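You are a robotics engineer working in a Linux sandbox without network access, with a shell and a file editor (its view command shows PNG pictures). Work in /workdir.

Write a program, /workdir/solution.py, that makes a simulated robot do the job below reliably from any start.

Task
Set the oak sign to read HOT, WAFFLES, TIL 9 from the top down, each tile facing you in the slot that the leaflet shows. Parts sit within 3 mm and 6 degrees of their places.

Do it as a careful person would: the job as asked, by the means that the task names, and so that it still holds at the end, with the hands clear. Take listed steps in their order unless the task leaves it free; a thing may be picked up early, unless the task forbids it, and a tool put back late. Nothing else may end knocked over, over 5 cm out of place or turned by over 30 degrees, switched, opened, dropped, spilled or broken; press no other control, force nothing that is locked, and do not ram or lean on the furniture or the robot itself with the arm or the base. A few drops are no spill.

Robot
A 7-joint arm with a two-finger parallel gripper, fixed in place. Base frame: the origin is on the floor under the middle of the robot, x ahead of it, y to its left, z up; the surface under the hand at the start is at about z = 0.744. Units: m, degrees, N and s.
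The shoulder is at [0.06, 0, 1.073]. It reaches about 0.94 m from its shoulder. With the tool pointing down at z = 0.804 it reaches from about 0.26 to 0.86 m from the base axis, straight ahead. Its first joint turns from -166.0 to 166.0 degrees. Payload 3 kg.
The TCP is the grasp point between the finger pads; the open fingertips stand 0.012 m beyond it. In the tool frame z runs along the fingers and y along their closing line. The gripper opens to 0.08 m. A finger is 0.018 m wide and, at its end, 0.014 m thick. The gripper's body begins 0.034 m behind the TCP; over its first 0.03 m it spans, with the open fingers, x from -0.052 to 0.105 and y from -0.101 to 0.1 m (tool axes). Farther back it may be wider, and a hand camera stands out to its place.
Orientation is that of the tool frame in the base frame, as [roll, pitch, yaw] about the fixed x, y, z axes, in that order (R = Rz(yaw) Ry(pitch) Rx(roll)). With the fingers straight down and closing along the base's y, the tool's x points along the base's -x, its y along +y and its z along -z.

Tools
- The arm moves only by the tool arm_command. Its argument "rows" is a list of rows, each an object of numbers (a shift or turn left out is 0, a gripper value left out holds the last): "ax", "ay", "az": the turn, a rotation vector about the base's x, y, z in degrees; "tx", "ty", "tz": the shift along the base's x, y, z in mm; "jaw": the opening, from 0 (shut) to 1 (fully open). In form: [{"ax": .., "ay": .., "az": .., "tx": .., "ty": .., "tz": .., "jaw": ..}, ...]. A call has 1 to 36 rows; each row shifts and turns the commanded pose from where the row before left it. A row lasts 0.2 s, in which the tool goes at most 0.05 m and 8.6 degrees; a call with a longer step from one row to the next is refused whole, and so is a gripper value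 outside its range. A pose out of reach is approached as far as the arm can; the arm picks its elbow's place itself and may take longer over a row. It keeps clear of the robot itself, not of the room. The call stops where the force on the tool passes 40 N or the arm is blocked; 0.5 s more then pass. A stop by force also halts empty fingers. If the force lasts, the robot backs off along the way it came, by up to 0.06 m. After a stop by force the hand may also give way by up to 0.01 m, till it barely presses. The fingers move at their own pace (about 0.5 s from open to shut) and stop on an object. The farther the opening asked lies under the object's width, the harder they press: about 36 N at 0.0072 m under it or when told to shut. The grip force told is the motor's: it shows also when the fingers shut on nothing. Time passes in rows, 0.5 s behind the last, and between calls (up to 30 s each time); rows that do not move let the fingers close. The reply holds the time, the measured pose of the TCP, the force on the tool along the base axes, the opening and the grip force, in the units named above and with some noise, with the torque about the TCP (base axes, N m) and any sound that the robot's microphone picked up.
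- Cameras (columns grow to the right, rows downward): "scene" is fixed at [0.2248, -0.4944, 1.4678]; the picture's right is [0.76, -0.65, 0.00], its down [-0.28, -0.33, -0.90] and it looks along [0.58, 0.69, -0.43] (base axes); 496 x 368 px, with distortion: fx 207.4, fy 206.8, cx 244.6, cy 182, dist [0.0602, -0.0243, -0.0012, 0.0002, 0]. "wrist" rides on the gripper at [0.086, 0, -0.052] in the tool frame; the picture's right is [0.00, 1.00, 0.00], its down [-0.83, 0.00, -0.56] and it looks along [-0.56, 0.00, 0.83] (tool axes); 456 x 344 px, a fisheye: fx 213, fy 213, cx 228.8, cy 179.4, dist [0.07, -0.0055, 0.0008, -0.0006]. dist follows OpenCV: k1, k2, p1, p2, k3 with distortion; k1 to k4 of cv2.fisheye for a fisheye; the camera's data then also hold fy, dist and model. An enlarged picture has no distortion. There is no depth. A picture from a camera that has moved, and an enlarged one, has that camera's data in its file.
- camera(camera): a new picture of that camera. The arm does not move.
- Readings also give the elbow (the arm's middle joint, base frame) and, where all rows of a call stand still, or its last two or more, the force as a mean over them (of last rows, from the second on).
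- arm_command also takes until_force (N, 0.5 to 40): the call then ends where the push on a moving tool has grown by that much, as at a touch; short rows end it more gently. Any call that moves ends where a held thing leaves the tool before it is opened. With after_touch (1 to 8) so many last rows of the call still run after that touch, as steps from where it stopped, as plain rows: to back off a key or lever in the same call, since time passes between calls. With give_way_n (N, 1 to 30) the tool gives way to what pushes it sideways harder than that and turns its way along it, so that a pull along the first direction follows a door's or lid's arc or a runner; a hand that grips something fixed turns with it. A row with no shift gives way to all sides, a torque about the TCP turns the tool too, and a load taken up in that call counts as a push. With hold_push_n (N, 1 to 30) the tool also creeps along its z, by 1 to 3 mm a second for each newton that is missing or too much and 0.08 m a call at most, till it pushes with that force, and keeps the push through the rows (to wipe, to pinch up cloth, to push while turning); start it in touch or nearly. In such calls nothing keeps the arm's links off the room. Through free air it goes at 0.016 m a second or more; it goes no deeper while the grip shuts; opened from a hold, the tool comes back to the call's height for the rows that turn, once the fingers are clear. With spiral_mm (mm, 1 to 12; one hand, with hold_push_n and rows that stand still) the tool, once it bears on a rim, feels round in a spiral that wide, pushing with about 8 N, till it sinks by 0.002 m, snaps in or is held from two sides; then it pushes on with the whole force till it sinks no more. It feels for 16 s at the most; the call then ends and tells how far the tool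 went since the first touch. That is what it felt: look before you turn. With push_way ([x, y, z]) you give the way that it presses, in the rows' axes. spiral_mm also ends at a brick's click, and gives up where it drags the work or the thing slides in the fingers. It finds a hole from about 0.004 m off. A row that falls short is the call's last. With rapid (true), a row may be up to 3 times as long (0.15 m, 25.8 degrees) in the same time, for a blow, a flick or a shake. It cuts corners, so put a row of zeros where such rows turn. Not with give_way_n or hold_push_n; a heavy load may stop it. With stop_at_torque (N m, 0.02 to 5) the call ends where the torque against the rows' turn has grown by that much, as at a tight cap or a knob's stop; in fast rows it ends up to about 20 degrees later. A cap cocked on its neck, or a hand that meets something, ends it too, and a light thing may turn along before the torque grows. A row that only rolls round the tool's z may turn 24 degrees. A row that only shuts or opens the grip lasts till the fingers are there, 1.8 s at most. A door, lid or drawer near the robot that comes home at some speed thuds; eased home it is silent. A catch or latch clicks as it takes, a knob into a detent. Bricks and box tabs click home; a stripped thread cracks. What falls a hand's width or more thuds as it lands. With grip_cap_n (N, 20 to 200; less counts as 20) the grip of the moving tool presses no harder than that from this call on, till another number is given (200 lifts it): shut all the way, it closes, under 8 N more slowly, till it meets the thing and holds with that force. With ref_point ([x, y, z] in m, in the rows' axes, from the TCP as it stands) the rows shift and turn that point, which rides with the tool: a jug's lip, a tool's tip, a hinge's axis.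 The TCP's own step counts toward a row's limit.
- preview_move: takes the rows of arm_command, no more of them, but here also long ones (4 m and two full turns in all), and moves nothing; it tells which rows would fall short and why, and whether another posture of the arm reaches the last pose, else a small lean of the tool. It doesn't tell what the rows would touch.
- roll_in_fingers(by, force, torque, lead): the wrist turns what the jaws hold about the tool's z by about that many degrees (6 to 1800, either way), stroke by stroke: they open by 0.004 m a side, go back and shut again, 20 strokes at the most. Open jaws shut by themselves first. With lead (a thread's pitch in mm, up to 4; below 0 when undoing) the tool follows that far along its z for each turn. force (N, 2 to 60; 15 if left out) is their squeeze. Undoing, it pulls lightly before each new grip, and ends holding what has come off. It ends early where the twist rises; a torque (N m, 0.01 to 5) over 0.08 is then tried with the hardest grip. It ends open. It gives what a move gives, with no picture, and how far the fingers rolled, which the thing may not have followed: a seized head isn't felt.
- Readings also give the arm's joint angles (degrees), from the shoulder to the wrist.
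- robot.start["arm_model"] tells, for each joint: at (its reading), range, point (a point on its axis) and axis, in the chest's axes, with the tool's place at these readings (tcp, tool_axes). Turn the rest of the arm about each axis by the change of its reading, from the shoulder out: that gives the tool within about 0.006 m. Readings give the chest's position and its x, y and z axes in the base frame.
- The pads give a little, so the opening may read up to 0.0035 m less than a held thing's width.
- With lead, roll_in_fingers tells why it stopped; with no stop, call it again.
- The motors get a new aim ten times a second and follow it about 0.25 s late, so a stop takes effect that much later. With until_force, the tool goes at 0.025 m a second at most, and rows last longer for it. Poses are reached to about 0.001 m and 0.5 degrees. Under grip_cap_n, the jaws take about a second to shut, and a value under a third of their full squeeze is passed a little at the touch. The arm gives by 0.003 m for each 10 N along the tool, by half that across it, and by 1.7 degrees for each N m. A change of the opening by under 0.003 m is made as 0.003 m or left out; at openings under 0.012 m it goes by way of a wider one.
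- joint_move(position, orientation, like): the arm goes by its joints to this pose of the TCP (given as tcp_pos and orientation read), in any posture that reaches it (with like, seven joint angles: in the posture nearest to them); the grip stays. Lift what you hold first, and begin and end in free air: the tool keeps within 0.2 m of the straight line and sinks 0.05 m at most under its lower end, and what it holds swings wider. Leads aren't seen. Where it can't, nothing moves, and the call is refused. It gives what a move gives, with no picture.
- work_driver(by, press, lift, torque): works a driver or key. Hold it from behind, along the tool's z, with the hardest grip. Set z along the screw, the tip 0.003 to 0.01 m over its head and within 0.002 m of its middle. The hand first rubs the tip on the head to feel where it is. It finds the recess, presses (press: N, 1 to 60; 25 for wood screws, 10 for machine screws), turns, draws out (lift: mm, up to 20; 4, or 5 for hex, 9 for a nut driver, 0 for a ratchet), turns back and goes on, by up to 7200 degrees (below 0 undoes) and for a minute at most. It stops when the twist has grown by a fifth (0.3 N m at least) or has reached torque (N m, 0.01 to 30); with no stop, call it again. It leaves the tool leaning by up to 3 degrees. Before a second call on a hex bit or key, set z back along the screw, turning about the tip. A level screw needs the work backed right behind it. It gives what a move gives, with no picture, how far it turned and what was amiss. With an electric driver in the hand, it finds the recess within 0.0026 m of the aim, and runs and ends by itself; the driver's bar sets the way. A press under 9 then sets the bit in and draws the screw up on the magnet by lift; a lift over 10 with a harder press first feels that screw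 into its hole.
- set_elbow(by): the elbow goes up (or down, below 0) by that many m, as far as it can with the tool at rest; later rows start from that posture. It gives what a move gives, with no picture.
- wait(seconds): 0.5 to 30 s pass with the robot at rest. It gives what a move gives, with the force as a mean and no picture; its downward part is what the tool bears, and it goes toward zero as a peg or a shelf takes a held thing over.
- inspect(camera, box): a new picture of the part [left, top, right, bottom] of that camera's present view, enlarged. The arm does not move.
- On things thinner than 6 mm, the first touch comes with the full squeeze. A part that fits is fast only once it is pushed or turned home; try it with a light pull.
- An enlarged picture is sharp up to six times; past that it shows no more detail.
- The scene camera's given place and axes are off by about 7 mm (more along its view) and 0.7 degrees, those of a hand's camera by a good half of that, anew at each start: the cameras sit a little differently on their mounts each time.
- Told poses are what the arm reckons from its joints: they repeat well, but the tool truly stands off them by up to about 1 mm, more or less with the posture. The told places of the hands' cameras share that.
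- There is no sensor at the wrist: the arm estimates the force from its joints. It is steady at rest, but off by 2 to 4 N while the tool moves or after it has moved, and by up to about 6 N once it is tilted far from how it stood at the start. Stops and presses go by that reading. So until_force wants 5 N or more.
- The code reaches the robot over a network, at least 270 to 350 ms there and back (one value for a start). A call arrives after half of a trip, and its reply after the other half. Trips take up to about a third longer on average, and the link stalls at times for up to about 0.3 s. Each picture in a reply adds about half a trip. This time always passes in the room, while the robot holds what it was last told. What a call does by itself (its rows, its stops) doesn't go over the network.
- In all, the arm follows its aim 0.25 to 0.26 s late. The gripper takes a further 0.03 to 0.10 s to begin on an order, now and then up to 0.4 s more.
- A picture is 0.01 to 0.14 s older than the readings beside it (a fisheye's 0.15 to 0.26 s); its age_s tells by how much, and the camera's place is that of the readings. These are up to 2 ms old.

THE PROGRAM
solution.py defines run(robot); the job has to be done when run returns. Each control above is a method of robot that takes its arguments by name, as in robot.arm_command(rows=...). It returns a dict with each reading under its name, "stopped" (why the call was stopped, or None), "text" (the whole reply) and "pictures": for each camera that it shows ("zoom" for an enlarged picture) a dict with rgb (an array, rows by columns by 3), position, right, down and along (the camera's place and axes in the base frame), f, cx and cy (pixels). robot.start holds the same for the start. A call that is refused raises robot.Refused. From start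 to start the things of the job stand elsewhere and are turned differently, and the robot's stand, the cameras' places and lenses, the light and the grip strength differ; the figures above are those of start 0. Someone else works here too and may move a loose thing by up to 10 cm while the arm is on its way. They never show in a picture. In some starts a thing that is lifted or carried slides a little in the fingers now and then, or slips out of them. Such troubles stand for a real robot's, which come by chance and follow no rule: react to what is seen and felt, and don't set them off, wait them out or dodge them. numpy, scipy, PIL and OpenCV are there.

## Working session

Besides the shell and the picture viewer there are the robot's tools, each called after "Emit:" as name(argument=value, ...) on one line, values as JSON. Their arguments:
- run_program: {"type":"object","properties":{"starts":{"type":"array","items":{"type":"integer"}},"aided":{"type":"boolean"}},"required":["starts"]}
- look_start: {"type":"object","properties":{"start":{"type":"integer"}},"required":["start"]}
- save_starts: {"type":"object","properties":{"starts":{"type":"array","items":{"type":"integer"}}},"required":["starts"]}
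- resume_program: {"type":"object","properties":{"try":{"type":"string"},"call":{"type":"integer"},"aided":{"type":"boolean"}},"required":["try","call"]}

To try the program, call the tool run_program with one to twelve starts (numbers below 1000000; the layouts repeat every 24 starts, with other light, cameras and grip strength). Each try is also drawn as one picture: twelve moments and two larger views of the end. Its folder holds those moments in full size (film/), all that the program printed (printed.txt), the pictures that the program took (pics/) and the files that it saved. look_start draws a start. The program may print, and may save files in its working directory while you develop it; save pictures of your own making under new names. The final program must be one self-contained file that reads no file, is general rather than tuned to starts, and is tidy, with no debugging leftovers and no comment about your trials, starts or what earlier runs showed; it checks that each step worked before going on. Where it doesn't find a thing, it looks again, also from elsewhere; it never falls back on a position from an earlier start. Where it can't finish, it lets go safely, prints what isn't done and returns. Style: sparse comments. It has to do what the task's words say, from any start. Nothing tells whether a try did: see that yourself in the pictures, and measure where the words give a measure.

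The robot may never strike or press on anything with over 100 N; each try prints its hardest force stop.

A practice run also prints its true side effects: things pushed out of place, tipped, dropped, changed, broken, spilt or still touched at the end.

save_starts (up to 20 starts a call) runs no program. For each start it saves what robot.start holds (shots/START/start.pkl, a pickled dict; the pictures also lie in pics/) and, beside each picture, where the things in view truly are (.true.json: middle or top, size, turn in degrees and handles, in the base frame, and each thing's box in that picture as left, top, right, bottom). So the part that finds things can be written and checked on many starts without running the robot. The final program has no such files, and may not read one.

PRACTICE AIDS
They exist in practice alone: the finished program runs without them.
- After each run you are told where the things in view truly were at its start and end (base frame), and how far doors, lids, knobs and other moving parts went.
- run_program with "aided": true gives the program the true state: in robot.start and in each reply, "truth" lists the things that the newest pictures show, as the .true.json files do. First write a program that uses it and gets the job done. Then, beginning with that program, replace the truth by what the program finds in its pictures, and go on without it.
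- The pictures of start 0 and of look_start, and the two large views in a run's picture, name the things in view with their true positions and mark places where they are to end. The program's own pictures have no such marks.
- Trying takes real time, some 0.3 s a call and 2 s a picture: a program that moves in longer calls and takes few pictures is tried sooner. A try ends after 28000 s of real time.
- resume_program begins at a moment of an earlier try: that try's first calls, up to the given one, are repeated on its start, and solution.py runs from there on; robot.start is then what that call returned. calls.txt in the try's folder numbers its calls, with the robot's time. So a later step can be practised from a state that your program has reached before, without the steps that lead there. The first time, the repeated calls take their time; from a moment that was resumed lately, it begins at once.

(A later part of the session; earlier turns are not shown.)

Emit:
run_program(starts=[0,1,2,3,4,12,13,16,19,23,25,30], aided=true)

```text
start 0: the program ran to its end; ended at 1100 s after 479 calls; force stops 0; side effects: none; picture: runs/022_start0/film.png
truly, at the start (base frame, m): oak sign stand middle [0.747, 0.021, 0.796], turned -27.0 degrees; letter a tile middle [0.765, -0.311, 0.779], turned 105.0 degrees; letter e tile middle [0.75, -0.257, 0.779], turned 105.0 degrees; letter f tile middle [0.736, -0.203, 0.779], turned 105.0 degrees; letter f tile middle [0.832, -0.293, 0.779], turned 105.0 degrees; letter h tile middle [0.818, -0.239, 0.779], turned 105.0 degrees; letter i tile middle [0.804, -0.185, 0.779], turned 105.0 degrees; letter l tile middle [0.9, -0.276, 0.779], turned 105.0 degrees; letter l tile middle [0.886, -0.221,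 0.779], turned 105.0 degrees; letter o tile middle [0.585, 0.258, 0.779], turned 84.0 degrees; letter s tile middle [0.596, 0.37, 0.779], turned 84.0 degrees; letter t tile middle [0.655, 0.251, 0.779], turned 84.0 degrees; letter t tile middle [0.66, 0.307, 0.779], turned 84.0 degrees; letter w tile middle [0.666, 0.363, 0.779], turned 84.0 degrees; number nine tile middle [0.73, 0.3, 0.779], turned 84.0 degrees; waffle sign leaflet middle [0.387, 0.153, 0.877], turned 96.0 degrees
truly, at the end (base frame, m): oak sign stand middle [0.747, 0.021, 0.796], turned -27.0 degrees; letter a tile middle [0.662, 0.05, 0.823], turned -27.0 degrees; letter e tile middle [0.82, -0.029, 0.823], turned -27.0 degrees; letter f tile middle [0.742, 0.01, 0.823], turned -27.0 degrees; letter f tile middle [0.702, 0.03, 0.823], turned -27.0 degrees; letter h tile middle [0.724, 0.075, 0.865], turned -27.0 degrees; letter i tile middle [0.679, -0.014, 0.781], turned -27.0 degrees; letter l tile middle [0.78, -0.009, 0.823], turned -27.0 degrees; letter l tile middle [0.719, -0.034, 0.781], turned -27.0 degrees; letter o tile middle [0.764, 0.055, 0.865], turned -27.0 degrees; letter s tile middle [0.859, -0.05, 0.823], turned -27.0 degrees; letter t tile middle [0.803, 0.035, 0.865], turned -27.0 degrees; letter w tile middle [0.624, 0.07, 0.823], turned -27.0 degrees; number nine tile middle [0.797, -0.074, 0.781], turned -27.0 degrees; waffle sign leaflet middle [0.387, 0.153, 0.877], turned 96.0 degrees; number six tile middle [0.724, 0.244, 0.779], turned 84.0 degrees
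Trying again: a tile slipped out of the fingers.
A loose tile cannot be picked up as things stand.
Trying again: a tile slipped out of the fingers.
Trying again: a tile slipped out of the fingers.
Trying again: a tile slipped out of the fingers.
A loose tile cannot be picked up as things stand.
A loose tile cannot be picked up as things stand.
A loose tile cannot be picked up as things stand.
A loose tile cannot be picked up as things stand.
Not done: T in row 3, slot 2.

start 1: the program ran to its end; ended at 1196 s after 546 calls; force stops 0; side effects: none; picture: runs/022_start1/film.png
truly, at the start (base frame, m): oak sign stand middle [0.494, -0.316, 0.8], turned 178.0 degrees; letter a tile middle [0.808, -0.077, 0.783], turned -121.0 degrees; letter e tile middle [0.779, -0.125, 0.783], turned -121.0 degrees; letter f tile middle [0.75, -0.173, 0.783], turned -121.0 degrees; letter f tile middle [0.748, -0.041, 0.783], turned -121.0 degrees; letter h tile middle [0.719, -0.089, 0.783], turned -121.0 degrees; letter i tile middle [0.69, -0.137, 0.783], turned -121.0 degrees; letter l tile middle [0.688, -0.005, 0.783], turned -121.0 degrees; letter l tile middle [0.659, -0.053, 0.783], turned -121.0 degrees; letter o tile middle [0.395, -0.563, 0.783], turned -134.0 degrees; letter s tile middle [0.317, -0.643, 0.783], turned -134.0 degrees; letter t tile middle [0.345, -0.514, 0.783], turned -134.0 degrees; letter t tile middle [0.306, -0.554, 0.783], turned -134.0 degrees; letter w tile middle [0.267, -0.594, 0.783], turned -134.0 degrees; number nine tile middle [0.256, -0.505, 0.783], turned -134.0 degrees; number six tile middle [0.295, -0.465, 0.783], turned -134.0 degrees
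truly, at the end (base frame, m): oak sign stand middle [0.494, -0.316, 0.8], turned 178.0 degrees; letter a tile middle [0.582, -0.307, 0.827], turned 178.0 degrees; letter e tile middle [0.407, -0.3, 0.827], turned 178.0 degrees; letter f tile middle [0.494, -0.304, 0.827], turned 178.0 degrees; letter f tile middle [0.538, -0.305, 0.827], turned 178.0 degrees; letter h tile middle [0.536, -0.355, 0.869], turned 178.0 degrees; letter i tile middle [0.54, -0.255, 0.785], turned 178.0 degrees; letter l tile middle [0.45, -0.302, 0.827], turned 178.0 degrees; letter l tile middle [0.496, -0.254, 0.785], turned 178.0 degrees; letter o tile middle [0.492, -0.354, 0.869], turned 178.0 degrees; letter s tile middle [0.362, -0.299, 0.827], turned 178.0 degrees; letter t tile middle [0.584, -0.257, 0.785], turned 178.0 degrees; letter t tile middle [0.449, -0.352, 0.869], turned 178.0 degrees; letter w tile middle [0.626, -0.308, 0.827], turned 178.0 degrees; number nine tile middle [0.408, -0.251, 0.785], turned 178.0 degrees; letter m tile middle [0.63, -0.101, 0.783], turned -121.0 degrees
Trying again: a tile slipped out of the fingers.
Trying again: a tile slipped out of the fingers.
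Trying again: a tile slipped out of the fingers.
Trying again: a tile slipped out of the fingers.

start 2: the program ran to its end; ended at 1270 s after 566 calls; force stops 0; side effects: none; picture: runs/022_start2/film.png
truly, at the start (base frame, m): oak sign stand middle [0.671, -0.229, 0.801], turned -98.0 degrees; letter a tile middle [0.566, -0.568, 0.784], turned 75.0 degrees; letter e tile middle [0.581, -0.514, 0.784], turned 75.0 degrees; letter f tile middle [0.595, -0.46, 0.784], turned 75.0 degrees; letter f tile middle [0.634, -0.587, 0.784], turned 75.0 degrees; letter h tile middle [0.648, -0.533, 0.784], turned 75.0 degrees; letter i tile middle [0.663, -0.479, 0.784], turned 75.0 degrees; letter l tile middle [0.701, -0.605, 0.784], turned 75.0 degrees; letter l tile middle [0.716, -0.551, 0.784], turned 75.0 degrees; letter o tile middle [0.625, 0.054, 0.784], turned 104.0 degrees; letter s tile middle [0.598, 0.163, 0.784], turned 104.0 degrees; letter t tile middle [0.693, 0.071, 0.784], turned 104.0 degrees; letter t tile middle [0.679, 0.126, 0.784], turned 104.0 degrees; letter w tile middle [0.666, 0.18, 0.784], turned 104.0 degrees; number nine tile middle [0.747, 0.143, 0.784], turned 104.0 degrees; waffle sign leaflet middle [0.403, 0.097, 0.882], turned 85.0 degrees
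truly, at the end (base frame, m): oak sign stand middle [0.671, -0.229, 0.801], turned -98.0 degrees; letter a tile middle [0.672, -0.14, 0.828], turned -98.0 degrees; letter e tile middle [0.647, -0.314, 0.828], turned -98.0 degrees; letter f tile middle [0.659, -0.227, 0.828], turned -98.0 degrees; letter f tile middle [0.665, -0.184, 0.828], turned -98.0 degrees; letter h tile middle [0.715, -0.191, 0.87], turned -98.0 degrees; letter i tile middle [0.616, -0.176, 0.786], turned -98.0 degrees; letter l tile middle [0.653, -0.27, 0.828], turned -98.0 degrees; letter l tile middle [0.61, -0.22, 0.786], turned -98.0 degrees; letter o tile middle [0.709, -0.234, 0.87], turned -98.0 degrees; letter s tile middle [0.64, -0.357, 0.828], turned -98.0 degrees; letter t tile middle [0.702, -0.278, 0.87], turned -98.0 degrees; letter t tile middle [0.622, -0.133, 0.786], turned -98.0 degrees; letter w tile middle [0.678, -0.096, 0.828], turned -98.0 degrees; number nine tile middle [0.597, -0.307, 0.786], turned -98.0 degrees; letter p tile middle [0.611, 0.109, 0.784], turned 104.0 degrees
Trying again: a tile slipped out of the fingers.
Trying again: a tile slipped out of the fingers.
Trying again: a tile slipped out of the fingers.
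Trying again: a tile slipped out of the fingers.

start 3: the program ran to its end; ended at 1030 s after 476 calls; force stops 0; side effects: none; picture: runs/022_start3/film.png
truly, at the start (base frame, m): oak sign stand middle [0.57, 0.518, 0.79], turned 105.0 degrees; letter a tile middle [0.74, 0.11, 0.774], turned 161.0 degrees; letter e tile middle [0.687, 0.128, 0.774], turned 161.0 degrees; letter f tile middle [0.634, 0.146, 0.774], turned 161.0 degrees; letter f tile middle [0.763, 0.176, 0.774], turned 161.0 degrees; letter h tile middle [0.71, 0.194, 0.774], turned 161.0 degrees; letter i tile middle [0.657, 0.212, 0.774], turned 161.0 degrees; letter l tile middle [0.786, 0.242, 0.774], turned 161.0 degrees; letter l tile middle [0.733, 0.26, 0.774], turned 161.0 degrees; letter o tile middle [0.325, 0.618, 0.774], turned 158.0 degrees; letter s tile middle [0.221, 0.66, 0.774], turned 158.0 degrees; letter t tile middle [0.351, 0.683, 0.774], turned 158.0 degrees; letter t tile middle [0.299, 0.704, 0.774], turned 158.0 degrees; letter w tile middle [0.247, 0.725, 0.774], turned 158.0 degrees; number nine tile middle [0.325, 0.769, 0.774], turned 158.0 degrees; waffle sign leaflet middle [0.15, 0.49, 0.871], turned 128.0 degrees
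truly, at the end (base frame, m): oak sign stand middle [0.571, 0.519, 0.79], turned 106.0 degrees; letter a tile middle [0.607, 0.438, 0.818], turned 106.0 degrees; letter e tile middle [0.558, 0.607, 0.818], turned 106.0 degrees; letter f tile middle [0.594, 0.48, 0.818], turned 106.0 degrees; letter f tile middle [0.641, 0.439, 0.777], turned 20.0 degrees; letter h tile middle [0.546, 0.466, 0.86], turned 106.0 degrees; letter i tile middle [0.643, 0.494, 0.776], turned 106.0 degrees; letter l tile middle [0.57, 0.565, 0.818], turned 106.0 degrees; letter l tile middle [0.63, 0.537, 0.776], turned 106.0 degrees; letter o tile middle [0.534, 0.508, 0.86], turned 106.0 degrees; letter s tile middle [0.546, 0.649, 0.818], turned 106.0 degrees; letter t tile middle [0.655, 0.452, 0.776], turned 106.0 degrees; letter t tile middle [0.522, 0.551, 0.86], turned 106.0 degrees; letter w tile middle [0.618, 0.395, 0.818], turned 106.0 degrees; number nine tile middle [0.606, 0.621, 0.776], turned 106.0 degrees; letter m tile middle [0.68, 0.279, 0.774], turned 161.0 degrees
Trying again: a tile slipped out of the fingers.
Trying again: a tile slipped out of the fingers.
Trying again: a tile slipped out of the fingers.
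Not done: F in row 2, slot 4.

start 4: the program ran to its end; ended at 994 s after 464 calls; force stops 0; side effects: none; picture: runs/022_start4/film.png
truly, at the start (base frame, m): oak sign stand middle [0.339, 0.665, 0.785], turned -127.0 degrees; letter a tile middle [0.169, 0.868, 0.769], turned -57.0 degrees; letter e tile middle [0.199, 0.821, 0.769], turned -57.0 degrees; letter f tile middle [0.229, 0.773, 0.769], turned -57.0 degrees; letter f tile middle [0.11, 0.83, 0.769], turned -57.0 degrees; letter h tile middle [0.14, 0.783, 0.769], turned -57.0 degrees; letter i tile middle [0.17, 0.736, 0.769], turned -57.0 degrees; letter l tile middle [0.051, 0.792, 0.769], turned -57.0 degrees; letter l tile middle [0.081, 0.745, 0.769], turned -57.0 degrees; letter o tile middle [0.606, 0.575, 0.769], turned -79.0 degrees; letter s tile middle [0.628, 0.465, 0.769], turned -79.0 degrees; letter t tile middle [0.538, 0.561, 0.769], turned -79.0 degrees; letter t tile middle [0.549, 0.506, 0.769], turned -79.0 degrees; letter w tile middle [0.56, 0.451, 0.769], turned -79.0 degrees; number nine tile middle [0.48, 0.493, 0.769], turned -79.0 degrees; letter m tile middle [0.111, 0.698, 0.769], turned -57.0 degrees
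truly, at the end (base frame, m): oak sign stand middle [0.332, 0.597, 0.785], turned -128.0 degrees; letter a tile middle [0.403, 0.709, 0.813], turned -128.0 degrees; letter e tile middle [0.296, 0.569, 0.813], turned -128.0 degrees; letter f tile middle [0.349, 0.639, 0.813], turned -127.0 degrees; letter f tile middle [0.376, 0.674, 0.813], turned -128.0 degrees; letter h tile middle [0.416, 0.644, 0.855], turned -128.0 degrees; letter i tile middle [0.337, 0.705, 0.771], turned -128.0 degrees; letter l tile middle [0.322, 0.605, 0.813], turned -128.0 degrees; letter l tile middle [0.31, 0.67, 0.771], turned -128.0 degrees; letter o tile middle [0.39, 0.609, 0.855], turned -127.0 degrees; letter s tile middle [0.269, 0.535, 0.813], turned -128.0 degrees; letter t tile middle [0.363, 0.574, 0.855], turned -128.0 degrees; letter t tile middle [0.363, 0.739, 0.771], turned -128.0 degrees; number nine tile middle [0.256, 0.6, 0.771], turned -128.0 degrees; letter m tile middle [0.112, 0.7, 0.769], turned -57.0 degrees; tile holder middle [0.14, 0.784, 0.742], turned -57.0 degrees
Trying again: the arm was stopped in row 6: the force on the tool changed by as much as was asked.
Trying again: a tile slipped out of the fingers.
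Trying again: a tile slipped out of the fingers.
Trying again: a tile slipped out of the fingers.
A loose tile cannot be picked up as things stand.
Trying again: a tile slipped out of the fingers.
A loose tile cannot be picked up as things stand.
A loose tile cannot be picked up as things stand.
A loose tile cannot be picked up as things stand.
A loose tile cannot be picked up as things stand.
Not done: W in row 2, slot 1.

start 12: the program ran to its end; ended at 1894 s after 798 calls; force stops 0; side effects: none; picture: runs/022_start12/film.png
truly, at the start (base frame, m): oak sign stand middle [0.795, -0.059, 0.792], turned 93.0 degrees; letter a tile middle [0.655, -0.452, 0.776], turned 116.0 degrees; letter e tile middle [0.63, -0.402, 0.776], turned 116.0 degrees; letter f tile middle [0.605, -0.352, 0.776], turned 116.0 degrees; letter f tile middle [0.717, -0.421, 0.776], turned 116.0 degrees; letter h tile middle [0.693, -0.371, 0.776], turned 116.0 degrees; letter i tile middle [0.668, -0.321, 0.776], turned 116.0 degrees; letter l tile middle [0.78, -0.39, 0.776], turned 116.0 degrees; letter l tile middle [0.755, -0.34, 0.776], turned 116.0 degrees; letter o tile middle [0.74, 0.176, 0.776], turned 119.0 degrees; letter s tile middle [0.686, 0.274, 0.776], turned 119.0 degrees; letter t tile middle [0.801, 0.209, 0.776], turned 119.0 degrees; letter t tile middle [0.774, 0.258, 0.776], turned 119.0 degrees; letter w tile middle [0.747, 0.307, 0.776], turned 119.0 degrees; number nine tile middle [0.836, 0.292, 0.776], turned 119.0 degrees; waffle sign leaflet middle [0.514, 0.173, 0.873], turned 106.0 degrees
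truly, at the end (base frame, m): oak sign stand middle [0.741, -0.062, 0.792], turned 74.0 degrees; letter a tile middle [0.729, -0.15, 0.82], turned 73.0 degrees; letter e tile middle [0.777, 0.019, 0.82], turned 74.0 degrees; letter f tile middle [0.753, -0.065, 0.82], turned 74.0 degrees; letter f tile middle [0.741, -0.108, 0.82], turned 74.0 degrees; letter h tile middle [0.693, -0.095, 0.862], turned 74.0 degrees; letter i tile middle [0.754, -0.163, 0.779], turned -12.0 degrees; letter l tile middle [0.765, -0.023, 0.82], turned 74.0 degrees; letter l tile middle [0.801, -0.079, 0.778], turned 74.0 degrees; letter o tile middle [0.705, -0.052, 0.862], turned 74.0 degrees; letter s tile middle [0.788, 0.061, 0.82], turned 74.0 degrees; letter t tile middle [0.717, -0.01, 0.862], turned 74.0 degrees; letter t tile middle [0.778, -0.164, 0.778], turned 74.0 degrees; letter w tile middle [0.717, -0.193, 0.82], turned 74.0 degrees; number nine tile middle [0.825, 0.005, 0.778], turned 74.0 degrees; number six tile middle [0.864, 0.235, 0.776], turned 117.0 degrees
Trying again: a tile slipped out of the fingers.
Trying again: a tile slipped out of the fingers.
A loose tile cannot be picked up as things stand.
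Trying again: a tile slipped out of the fingers.
Trying again: a tile slipped out of the fingers.
A loose tile cannot be picked up as things stand.
A loose tile cannot be picked up as things stand.
A loose tile cannot be picked up as things stand.
A loose tile cannot be picked up as things stand.
Not done: I in row 3, slot 3.

start 13: the program ran to its end; ended at 887 s after 395 calls; force stops 0; side effects: none; picture: runs/022_start13/film.png
truly, at the start (base frame, m): oak sign stand middle [0.522, 0.325, 0.798], turned -105.0 degrees; letter a tile middle [0.261, 0.635, 0.782], turned -12.0 degrees; letter e tile middle [0.315, 0.623, 0.782], turned -12.0 degrees; letter f tile middle [0.37, 0.611, 0.782], turned -12.0 degrees; letter f tile middle [0.246, 0.566, 0.782], turned -12.0 degrees; letter h tile middle [0.3, 0.555, 0.782], turned -12.0 degrees; letter i tile middle [0.355, 0.543, 0.782], turned -12.0 degrees; letter l tile middle [0.231, 0.498, 0.782], turned -12.0 degrees; letter l tile middle [0.286, 0.486, 0.782], turned -12.0 degrees; letter o tile middle [0.727, 0.196, 0.782], turned -58.0 degrees; letter s tile middle [0.788, 0.101, 0.782], turned -58.0 degrees; letter t tile middle [0.668, 0.158, 0.782], turned -58.0 degrees; letter t tile middle [0.699, 0.111, 0.782], turned -58.0 degrees; letter w tile middle [0.729, 0.064, 0.782], turned -58.0 degrees; number nine tile middle [0.639, 0.073, 0.782], turned -58.0 degrees; letter m tile middle [0.34, 0.474, 0.782], turned -12.0 degrees
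truly, at the end (base frame, m): oak sign stand middle [0.523, 0.324, 0.798], turned -105.0 degrees; letter a tile middle [0.534, 0.413, 0.826], turned -105.0 degrees; letter e tile middle [0.489, 0.242, 0.826], turned -105.0 degrees; letter f tile middle [0.522, 0.37, 0.826], turned -105.0 degrees; letter f tile middle [0.511, 0.327, 0.826], turned -105.0 degrees; letter h tile middle [0.571, 0.358, 0.868], turned -105.0 degrees; letter i tile middle [0.355, 0.543, 0.782], turned -12.0 degrees; letter l tile middle [0.231, 0.498, 0.782], turned -12.0 degrees; letter l tile middle [0.463, 0.303, 0.785], turned 44.0 degrees; letter o tile middle [0.56, 0.315, 0.868], turned -105.0 degrees; letter s tile middle [0.478, 0.2, 0.826], turned -105.0 degrees; letter t tile middle [0.669, 0.158, 0.782], turned -57.0 degrees; letter t tile middle [0.549, 0.273, 0.868], turned -105.0 degrees; letter w tile middle [0.545, 0.455, 0.826], turned -105.0 degrees; number nine tile middle [0.64, 0.074, 0.782], turned -57.0 degrees; letter m tile middle [0.34, 0.474, 0.782], turned -12.0 degrees
Trying again: a tile slipped out of the fingers.
Trying again: a tile slipped out of the fingers.
Trying again: a tile slipped out of the fingers.
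Trying again: a tile slipped out of the fingers.
Trying again: there is no free place for the tile.
Trying again: there is no free place for the tile.
Trying again: there is no free place for the tile.
Trying again: there is no free place for the tile.
Trying again: there is no free place for the tile.
Trying again: there is no free place for the tile.
Trying again: there is no free place for the tile.
Trying again: there is no free place for the tile.
Trying again: there is no free place for the tile.
Trying again: there is no free place for the tile.
Trying again: there is no free place for the tile.
Stopped: there is no free place for the tile.
Not done: L in row 2, slot 5.
Not done: T in row 3, slot 2.
Not done: I in row 3, slot 3.
Not done: L in row 3, slot 4.
Not done: 9 in row 3, slot 6.

start 16: the program ran to its end; ended at 1777 s after 766 calls; force stops 0; side effects: none; picture: runs/022_start16/film.png
truly, at the start (base frame, m): oak sign stand middle [0.586, 0.588, 0.796], turned 46.0 degrees; letter a tile middle [0.679, 0.252, 0.779], turned 104.0 degrees; letter e tile middle [0.665, 0.307, 0.779], turned 104.0 degrees; letter f tile middle [0.652, 0.361, 0.779], turned 104.0 degrees; letter f tile middle [0.747, 0.269, 0.779], turned 104.0 degrees; letter h tile middle [0.733, 0.324, 0.779], turned 104.0 degrees; letter i tile middle [0.72, 0.378, 0.779], turned 104.0 degrees; letter l tile middle [0.815, 0.286, 0.779], turned 104.0 degrees; letter l tile middle [0.801, 0.34, 0.779], turned 104.0 degrees; letter o tile middle [0.328, 0.645, 0.779], turned 130.0 degrees; letter s tile middle [0.257, 0.731, 0.779], turned 130.0 degrees; letter t tile middle [0.382, 0.69, 0.779], turned 130.0 degrees; letter t tile middle [0.346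, 0.733, 0.779], turned 130.0 degrees; letter w tile middle [0.311, 0.776, 0.779], turned 130.0 degrees; number nine tile middle [0.4, 0.778, 0.779], turned 130.0 degrees; waffle sign leaflet middle [0.216, 0.453, 0.877], turned 144.0 degrees
truly, at the end (base frame, m): oak sign stand middle [0.593, 0.564, 0.796], turned 38.0 degrees; letter a tile middle [0.531, 0.5, 0.823], turned 38.0 degrees; letter e tile middle [0.669, 0.608, 0.823], turned 38.0 degrees; letter f tile middle [0.6, 0.554, 0.823], turned 38.0 degrees; letter f tile middle [0.565, 0.527, 0.823], turned 38.0 degrees; letter h tile middle [0.535, 0.566, 0.865], turned 38.0 degrees; letter i tile middle [0.597, 0.488, 0.781], turned 38.0 degrees; letter l tile middle [0.632, 0.515, 0.781], turned 38.0 degrees; letter l tile middle [0.635, 0.581, 0.823], turned 38.0 degrees; letter o tile middle [0.569, 0.593, 0.865], turned 38.0 degrees; letter s tile middle [0.704, 0.635, 0.823], turned 38.0 degrees; letter t tile middle [0.562, 0.461, 0.781], turned 38.0 degrees; letter t tile middle [0.604, 0.62, 0.865], turned 38.0 degrees; letter w tile middle [0.497, 0.473, 0.823], turned 38.0 degrees; number nine tile middle [0.701, 0.569, 0.781], turned 38.0 degrees; letter m tile middle [0.789, 0.389, 0.779], turned 101.0 degrees
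Trying again: a tile slipped out of the fingers.
Trying again: a tile slipped out of the fingers.
Trying again: the tile cannot be brought to its slot as it is held.
Trying again: a tile slipped out of the fingers.
A loose tile cannot be picked up as things stand.
Trying again: a tile slipped out of the fingers.
Trying again: a tile slipped out of the fingers.
A loose tile cannot be picked up as things stand.
Trying again: the fingers did not find what they were to hold.

start 19: the program ran to its end; ended at 1250 s after 589 calls; force stops 0; side effects: none; picture: runs/022_start19/film.png
truly, at the start (base frame, m): oak sign stand middle [0.609, 0.453, 0.782], turned -124.0 degrees; letter a tile middle [0.743, 0.183, 0.766], turned 116.0 degrees; letter e tile middle [0.719, 0.234, 0.766], turned 116.0 degrees; letter f tile middle [0.695, 0.284, 0.766], turned 116.0 degrees; letter f tile middle [0.806, 0.214, 0.766], turned 116.0 degrees; letter h tile middle [0.782, 0.264, 0.766], turned 116.0 degrees; letter i tile middle [0.758, 0.315, 0.766], turned 116.0 degrees; letter l tile middle [0.869, 0.244, 0.766], turned 116.0 degrees; letter l tile middle [0.845, 0.294, 0.766], turned 116.0 degrees; letter o tile middle [0.371, 0.595, 0.766], turned 151.0 degrees; letter s tile middle [0.273, 0.65, 0.766], turned 151.0 degrees; letter t tile middle [0.405, 0.656, 0.766], turned 151.0 degrees; letter t tile middle [0.356, 0.683, 0.766], turned 151.0 degrees; letter w tile middle [0.308, 0.711, 0.766], turned 151.0 degrees; number nine tile middle [0.391, 0.744, 0.766], turned 151.0 degrees; waffle sign leaflet middle [0.164, 0.419, 0.863], turned 130.0 degrees
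truly, at the end (base frame, m): oak sign stand middle [0.609, 0.453, 0.782], turned -124.0 degrees; letter a tile middle [0.648, 0.532, 0.81], turned -124.0 degrees; letter e tile middle [0.55, 0.387, 0.81], turned -125.0 degrees; letter f tile middle [0.598, 0.46, 0.81], turned -124.0 degrees; letter f tile middle [0.623, 0.496, 0.81], turned -124.0 degrees; letter h tile middle [0.665, 0.468, 0.852], turned -124.0 degrees; letter i tile middle [0.582, 0.524, 0.768], turned -124.0 degrees; letter l tile middle [0.574, 0.423, 0.81], turned -124.0 degrees; letter l tile middle [0.557, 0.488, 0.768], turned -124.0 degrees; letter o tile middle [0.64, 0.432, 0.852], turned -124.0 degrees; letter s tile middle [0.525, 0.35, 0.81], turned -124.0 degrees; letter t tile middle [0.607, 0.56, 0.768], turned -124.0 degrees; letter t tile middle [0.615, 0.395, 0.852], turned -124.0 degrees; letter w tile middle [0.673, 0.569, 0.81], turned -124.0 degrees; number nine tile middle [0.508, 0.414, 0.768], turned -124.0 degrees; letter m tile middle [0.824, 0.34, 0.766], turned 112.0 degrees
Trying again: a tile slipped out of the fingers.
Trying again: a tile slipped out of the fingers.
Trying again: a tile slipped out of the fingers.
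Trying again: a tile slipped out of the fingers.

start 23: the program ran to its end; ended at 1005 s after 472 calls; force stops 4, the hardest at 45 N; side effects: none; picture: runs/022_start23/film.png
truly, at the start (base frame, m): oak sign stand middle [0.817, -0.025, 0.798], turned 5.0 degrees; letter a tile middle [0.572, -0.319, 0.781], turned 87.0 degrees; letter e tile middle [0.575, -0.263, 0.781], turned 87.0 degrees; letter f tile middle [0.578, -0.207, 0.781], turned 87.0 degrees; letter f tile middle [0.642, -0.323, 0.781], turned 87.0 degrees; letter h tile middle [0.645, -0.267, 0.781], turned 87.0 degrees; letter i tile middle [0.648, -0.211, 0.781], turned 87.0 degrees; letter l tile middle [0.711, -0.327, 0.781], turned 87.0 degrees; letter l tile middle [0.715, -0.272, 0.781], turned 87.0 degrees; letter o tile middle [0.58, 0.139, 0.781], turned 78.0 degrees; letter s tile middle [0.603, 0.249, 0.781], turned 78.0 degrees; letter t tile middle [0.649, 0.125, 0.781], turned 78.0 degrees; letter t tile middle [0.66, 0.18, 0.781], turned 78.0 degrees; letter w tile middle [0.671, 0.235, 0.781], turned 78.0 degrees; number nine tile middle [0.729, 0.166, 0.781], turned 78.0 degrees; waffle sign leaflet middle [0.393, 0.229, 0.878], turned 89.0 degrees
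truly, at the end (base frame, m): oak sign stand middle [0.783, -0.019, 0.798], turned 5.0 degrees; letter a tile middle [0.697, -0.037, 0.825], turned 5.0 degrees; letter e tile middle [0.871, -0.024, 0.825], turned 5.0 degrees; letter f tile middle [0.784, -0.031, 0.825], turned 5.0 degrees; letter f tile middle [0.741, -0.034, 0.825], turned 4.0 degrees; letter h tile middle [0.736, 0.015, 0.867], turned 4.0 degrees; letter i tile middle [0.745, -0.085, 0.783], turned 5.0 degrees; letter l tile middle [0.828, -0.027, 0.825], turned 4.0 degrees; letter l tile middle [0.789, -0.081, 0.783], turned 5.0 degrees; letter o tile middle [0.78, 0.018, 0.867], turned 5.0 degrees; letter s tile middle [0.915, -0.02, 0.825], turned 4.0 degrees; letter t tile middle [0.701, -0.088, 0.783], turned 5.0 degrees; letter t tile middle [0.824, 0.022, 0.867], turned 5.0 degrees; letter w tile middle [0.653, -0.041, 0.825], turned 5.0 degrees; number nine tile middle [0.876, -0.074, 0.783], turned 5.0 degrees; number six tile middle [0.717, 0.111, 0.781], turned 79.0 degrees
Trying again: a tile slipped out of the fingers.
Trying again: a tile slipped out of the fingers.
Trying again: a tile slipped out of the fingers.
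Trying again: a tile slipped out of the fingers.

start 25: the program ran to its end; ended at 7196 s after 2801 calls; force stops 1, the hardest at 40 N; side effects: none; picture: runs/022_start25/film.png
truly, at the start (base frame, m): oak sign stand middle [0.316, 0.494, 0.793], turned -92.0 degrees; letter a tile middle [0.077, 0.808, 0.776], turned -31.0 degrees; letter e tile middle [0.125, 0.779, 0.776], turned -31.0 degrees; letter f tile middle [0.173, 0.75, 0.776], turned -31.0 degrees; letter f tile middle [0.041, 0.748, 0.776], turned -31.0 degrees; letter h tile middle [0.089, 0.719, 0.776], turned -31.0 degrees; letter i tile middle [0.137, 0.69, 0.776], turned -31.0 degrees; letter l tile middle [0.005, 0.688, 0.776], turned -31.0 degrees; letter l tile middle [0.053, 0.659, 0.776], turned -31.0 degrees; letter o tile middle [0.563, 0.395, 0.776], turned -44.0 degrees; letter s tile middle [0.643, 0.317, 0.776], turned -44.0 degrees; letter t tile middle [0.514, 0.345, 0.776], turned -44.0 degrees; letter t tile middle [0.554, 0.306, 0.776], turned -44.0 degrees; letter w tile middle [0.594, 0.267, 0.776], turned -44.0 degrees; number nine tile middle [0.505, 0.256, 0.776], turned -44.0 degrees; number six tile middle [0.465, 0.295, 0.776], turned -44.0 degrees
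truly, at the end (base frame, m): oak sign stand middle [0.316, 0.494, 0.793], turned -92.0 degrees; letter a tile middle [0.307, 0.582, 0.82], turned -92.0 degrees; letter e tile middle [0.3, 0.407, 0.82], turned -92.0 degrees; letter f tile middle [0.305, 0.538, 0.82], turned -92.0 degrees; letter f tile middle [0.304, 0.494, 0.82], turned -92.0 degrees; letter h tile middle [0.355, 0.537, 0.862], turned -93.0 degrees; letter i tile middle [0.255, 0.54, 0.778], turned -92.0 degrees; letter l tile middle [0.302, 0.45, 0.82], turned -92.0 degrees; letter l tile middle [0.253, 0.496, 0.778], turned -92.0 degrees; letter o tile middle [0.354, 0.493, 0.862], turned -92.0 degrees; letter s tile middle [0.299, 0.362, 0.82], turned -92.0 degrees; letter t tile middle [0.257, 0.584, 0.778], turned -92.0 degrees; letter t tile middle [0.352, 0.449, 0.862], turned -93.0 degrees; letter w tile middle [0.308, 0.626, 0.82], turned -92.0 degrees; number nine tile middle [0.25, 0.408, 0.778], turned -92.0 degrees; number six tile middle [0.464, 0.295, 0.776], turned -44.0 degrees
Trying again: a tile slipped out of the fingers.
Trying again: a tile slipped out of the fingers.
Trying again: a tile slipped out of the fingers.
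Trying again: a tile slipped out of the fingers.
A loose tile cannot be picked up as things stand.
A loose tile cannot be picked up as things stand.
A loose tile cannot be picked up as things stand.
A loose tile cannot be picked up as things stand.

start 30: the program ran to its end; ended at 1794 s after 809 calls; force stops 2, the hardest at 40 N; side effects: none; picture: runs/022_start30/film.png
truly, at the start (base frame, m): oak sign stand middle [0.58, 0.545, 0.791], turned -127.0 degrees; letter a tile middle [0.729, 0.218, 0.774], turned 123.0 degrees; letter e tile middle [0.699, 0.266, 0.774], turned 123.0 degrees; letter f tile middle [0.668, 0.313, 0.774], turned 123.0 degrees; letter f tile middle [0.788, 0.256, 0.774], turned 123.0 degrees; letter h tile middle [0.758, 0.303, 0.774], turned 123.0 degrees; letter i tile middle [0.727, 0.35, 0.774], turned 123.0 degrees; letter l tile middle [0.847, 0.294, 0.774], turned 123.0 degrees; letter l tile middle [0.817, 0.341, 0.774], turned 123.0 degrees; letter o tile middle [0.372, 0.658, 0.774], turned 157.0 degrees; letter s tile middle [0.269, 0.702, 0.774], turned 157.0 degrees; letter t tile middle [0.399, 0.723, 0.774], turned 157.0 degrees; letter t tile middle [0.348, 0.744, 0.774], turned 157.0 degrees; letter w tile middle [0.296, 0.766, 0.774], turned 157.0 degrees; number nine tile middle [0.375, 0.809, 0.774], turned 157.0 degrees; waffle sign leaflet middle [0.164, 0.579, 0.872], turned 136.0 degrees
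truly, at the end (base frame, m): oak sign stand middle [0.573, 0.532, 0.791], turned -128.0 degrees; letter a tile middle [0.617, 0.609, 0.818], turned -128.0 degrees; letter e tile middle [0.51, 0.47, 0.818], turned -128.0 degrees; letter f tile middle [0.59, 0.574, 0.818], turned -128.0 degrees; letter f tile middle [0.729, 0.495, 0.742], turned -168.0 degrees; letter h tile middle [0.629, 0.544, 0.86], turned -128.0 degrees; letter i tile middle [0.551, 0.605, 0.776], turned -127.0 degrees; letter l tile middle [0.537, 0.505, 0.818], turned -128.0 degrees; letter l tile middle [0.524, 0.571, 0.776], turned -127.0 degrees; letter o tile middle [0.603, 0.509, 0.86], turned -128.0 degrees; letter s tile middle [0.483, 0.436, 0.818], turned -128.0 degrees; letter t tile middle [0.578, 0.64, 0.776], turned -128.0 degrees; letter t tile middle [0.576, 0.475, 0.86], turned -128.0 degrees; letter w tile middle [0.644, 0.643, 0.818], turned -128.0 degrees; number nine tile middle [0.47, 0.501, 0.776], turned -128.0 degrees; number six tile middle [0.412, 0.733, 0.774], turned 136.0 degrees
Trying again: a tile slipped out of the fingers.
Trying again: a tile slipped out of the fingers.
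Trying again: a tile slipped out of the fingers.
A loose tile cannot be picked up as things stand.
Trying again: a tile slipped out of the fingers.
Trying again: a tile slipped out of the fingers.
Trying again: the arm was stopped in row 1: the held thing left the tool.
Trying again: the fingers did not find what they were to hold.
A loose tile cannot be picked up as things stand.
A loose tile cannot be picked up as things stand.
A loose tile cannot be picked up as things stand.
A loose tile cannot be picked up as things stand.
Not done: F in row 2, slot 4.
```

```bash
cd /workdir && python dr2.py 22 | cut -c1-140; cat sm.sh
```

```text
0 61 T h=222 t went 72 r=0.68 tilt 90 stand [-83 107   4] yaw 115 leaf [ -42 -338]
0 148 T h=193 a went 132 r=0.49 tilt 90 stand [-155 -129    4] yaw 69 leaf [-197 -146]
0 300 T h=237 s went 23 r=0.69 tilt 90 rack [17 -3 22] yaw -5 leaf [ 134 -304]
0 396 N h=157 i went 3 r=0.77 tilt 0 rack [55 -1 36] yaw 0 leaf [-389 -378]
1 43 T h=237 o went 43 r=0.59 tilt 90 rack [121 -23  20] yaw 134 leaf [ -42 -271]
1 227 T h=201 f went 67 r=0.56 tilt 114 stand [-78 -95  16] yaw 2 leaf [-348 -321]
1 362 T h=201 l went 42 r=0.49 tilt 112 stand [  -1 -101   15] yaw 24 leaf [-303 -383]
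1 527 T h=201 nine went 6 r=0.43 tilt 0 stand [ 88 -61  38] yaw 0 leaf [-215 -426]
12 72 T h=194 h went 0 r=0.64 tilt 0 stand [-45  37 122] yaw -0 leaf [-309  -99]
12 163 T h=191 w went 132 r=0.77 tilt 90 rack [-123  -56    5] yaw -120 leaf [-129 -284]
12 232 T h=201 f went 53 r=0.66 tilt 90 stand [-111   13   81] yaw -90 leaf [-379  -84]
12 365 T h=200 i went 66 r=0.71 tilt 90 stand [-94 -40  39] yaw -86 leaf [-392 -138]
13 42 T h=237 t went 33 r=0.68 tilt 90 rack [ 10 -33  22] yaw 173 leaf [ 100 -330]
13 212 T h=191 e went 55 r=0.61 tilt 90 stand [-124 -110   19] yaw 56 leaf [-333 -323]
13 247 N h=56 e went 17 r=0.41 tilt 90 stand [  70 -168    4] yaw 90 leaf [-269 -516]
13 372 T h=201 l went 86 r=0.50 tilt 90 stand [ 44 -53  39] yaw -91 leaf [-190 -428]
16 91 T h=155 h went 62 r=0.69 tilt 105 rack [105  47  15] yaw -122 leaf [-357 -200]
16 226 T h=221 s went 85 r=0.66 tilt 90 rack [-61  59  37] yaw -180 leaf [  32 -184]
16 416 T h=192 a went 20 r=0.68 tilt 40 stand [-84   4  84] yaw -8 leaf [-150 -230]
16 495 T h=156 i went 82 r=0.80 tilt 90 stand [ 91 -94  19] yaw -65 leaf [-328 -323]
16 599 N h=129 i went 74 r=0.62 tilt 90 stand [ -86 -129    3] yaw 60 leaf [-261 -156]
19 74 T h=151 t went 45 r=0.67 tilt 90 rack [ 3 28 22] yaw 46 leaf [  41 -255]
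19 225 T h=149 w went 122 r=0.79 tilt 90 stand [-109 -129    4] yaw 46 leaf [-114 -436]
19 383 T h=192 s went 1 r=0.60 tilt 1 rack [-162   98   30] yaw 50 leaf [-138 -246]
19 493 T h=156 t went 36 r=0.78 tilt 90 stand [ -90 -121    4] yaw -12 leaf [-126 -420]
2 63 T h=237 t went 142 r=0.53 tilt 90 stand [-132 -110   20] yaw -87 leaf [-168 -197]
2 200 T h=192 a went 58 r=0.63 tilt 90 stand [153 -76  24] yaw -149 leaf [-455 -210]
2 333 T h=192 s went 78 r=0.53 tilt 90 stand [ -38 -114    4] yaw -10 leaf [-262 -186]
2 478 T h=201 t went 104 r=0.70 tilt 90 rack [-121  -51   20] yaw 101 leaf [ -53 -366]
23 64 T h=193 t went 1 r=0.72 tilt 0 stand [ 41  45 134] yaw 2 leaf [-197 -396]
23 172 T h=237 w went 1 r=0.57 tilt 0 stand [-120   12   92] yaw 7 leaf [-241 -239]
23 278 T h=201 f went 65 r=0.56 tilt 90 stand [-149 -115    4] yaw -63 leaf [-369 -219]
23 410 T h=246 t went 6 r=0.61 tilt 0 stand [-88 -62  38] yaw -0 leaf [-312 -276]
25 43 T h=237 o went 0 r=0.57 tilt 0 stand [ -1  39 121] yaw 0 leaf [-195 -297]
25 123 T h=201 f went 5 r=0.59 tilt 0 stand [-44 -13  79] yaw 0 leaf [-262 -297]
25 192 T h=237 w went 112 r=0.73 tilt 90 stand [-202  -45    3] yaw 175 leaf [-389 -197]
25 334 T h=201 nine went 115 r=0.43 tilt 90 stand [201  71   3] yaw -139 leaf [ -39 -430]
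3 85 T h=188 h went 1 r=0.63 tilt 1 stand [-74  16  92] yaw 7 leaf [-317 -262]
3 216 T h=202 f went 103 r=0.68 tilt 90 stand [-97 -46  39] yaw -87 leaf [-364 -308]
3 306 T h=201 nine went 57 r=0.82 tilt 90 stand [  79 -124    4] yaw -35 leaf [-236 -451]
30 82 N h=87 h went 1 r=0.69 tilt 0 rack [ 0  1 35] yaw 2 leaf [-608 -140]
30 119 T h=164 h went 3 r=0.69 tilt 1 rack [18 -8 48] yaw 13 leaf [-593 -153]
30 232 T h=245 f went 114 r=0.83 tilt 90 stand [-106  131    3] yaw -41 leaf [-468 -334]
30 326 T h=153 nine went 38 r=0.70 tilt 104 stand [-10 -83  19] yaw 121 leaf [-267 -212]
30 464 N h=55 nine went 0 r=0.77 tilt 90 rack [174  -2   3] yaw -177 leaf [  19 -204]
4 62 T h=237 h went 1 r=0.74 tilt 0 stand [-44  37 122] yaw -0 leaf [ -66 -326]
4 131 T h=201 f went 1 r=0.73 tilt 0 rack [ 41 -25  48] yaw 173 leaf [-343 -482]
4 237 T h=226 w went 64 r=0.79 tilt 90 rack [131   1   4] yaw 37 leaf [  16 -259]
4 318 T h=246 nine went 225 r=0.47 tilt 90 rack [-166  173    4] yaw 90 leaf [ 166 -568]
# usage: sm.sh run start [pattern]
grep -E "${3:-STOP|TROUBLE|CRASH|SLIDE|LOOSE|LAID|UNSEATED|REFUSED|False}" runs/$(printf %03d $1)_start$2/out.txt | sed -E 's/stopped in row ([0-9]+): /r\1 /; s/; the commanded.*//; s/the force on the tool changed by as much as was asked/touch/; s/\(the readings.*//; s/ +/ /g' | cut -c1-${4:-210}
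```

```bash
cd /workdir && grep -vE "   mv|  fit |fit_slip" runs/022_start3/out.txt | grep -A22 "TESTDROP F" | cut -c1-190
```

```text
[214] TROUBLE TESTDROP F [682.3 317.9 939.4]
[215] NOTE ['heard: thud']
[216] TROUBLE in insert a tile slipped out of the fingers
[222] dark_spots LOOSE [[609.1 382.6 770.6]] 0.1s
[227]    joint_move raise_elbow<go<views_of 0 t=499.2 err [-0.3  0.  -0.4] [-0.2 -0.2  0.2] F [1.0, -1.1, 1.3] w 0.0799 J [41 45 -8 81  7 54 86] 
[230]    joint_move raise_elbow<go<views_of 0 t=509.3 err [-0.3  0.3  0.7] [ 0.1 -0.2 -0.2] F [-0.8, 1.4, 0.9] w 0.0799 J [  31   45    5   81   -5   54 -132] 
[231]   stands_in [ 0. -0. -0.] [ 0.  -0.2 -0.1] 0.01 n=3
[231]   stands_in [ 0.3 -1.1  0. ] [-0.6  2.3 -0.1] 0.49 n=269
[231]   stands_in [-0.1 -0.8  0. ] [-0.1  0.6 -0.1] 0.57 n=308
[235] read_tiles 4T+0.98 2H+0.96 3O+0.96 11L+0.08 7W+0.92 0.3s
[237]    joint_move raise_elbow<go<approach 0 t=524.9 err [-0.3 -0.3 -0.7] [ 0.1 -0.1  0.1] F [0.4, 0.0, 1.5] w 0.0218 J [13 42 -6 85  9 60 22] 
[242] pick A rack 0 side 1 tilt 8 tip [  0. -20.] 0.1s
[251] insert stand 8 1 -> True  0.3s
[253]    joint_move raise_elbow<go<approach 0 t=557.0 err [-0.4  0.4 -0.1] [-0.1  0.3 -0.1] F [-1.2, 1.7, 2.8] w 0.0218 J [ 64  33  10 104   4  43 -86] 
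[258] pick S rack 2 side -1 tilt 8 tip [  0. -20.] 0.1s
[267] insert stand 13 1 -> True  0.3s
[273] pick E rack 1 side -1 tilt -8 tip [  0. -20.] 0.1s
[282] insert stand 12 1 -> True  0.4s
[288] pick F rack 2 side -1 tilt 0 tip [  0. -11.] 0.1s
[297] insert stand 9 1 -> True  0.4s
[303] pick 9 rack 7 side -1 tilt 0 tip [ -6. -11.] 0.1s
[304] TROUBLE TESTDROP 9 [589.7 569.6 938.9]
[305] NOTE ['heard: thud']
```

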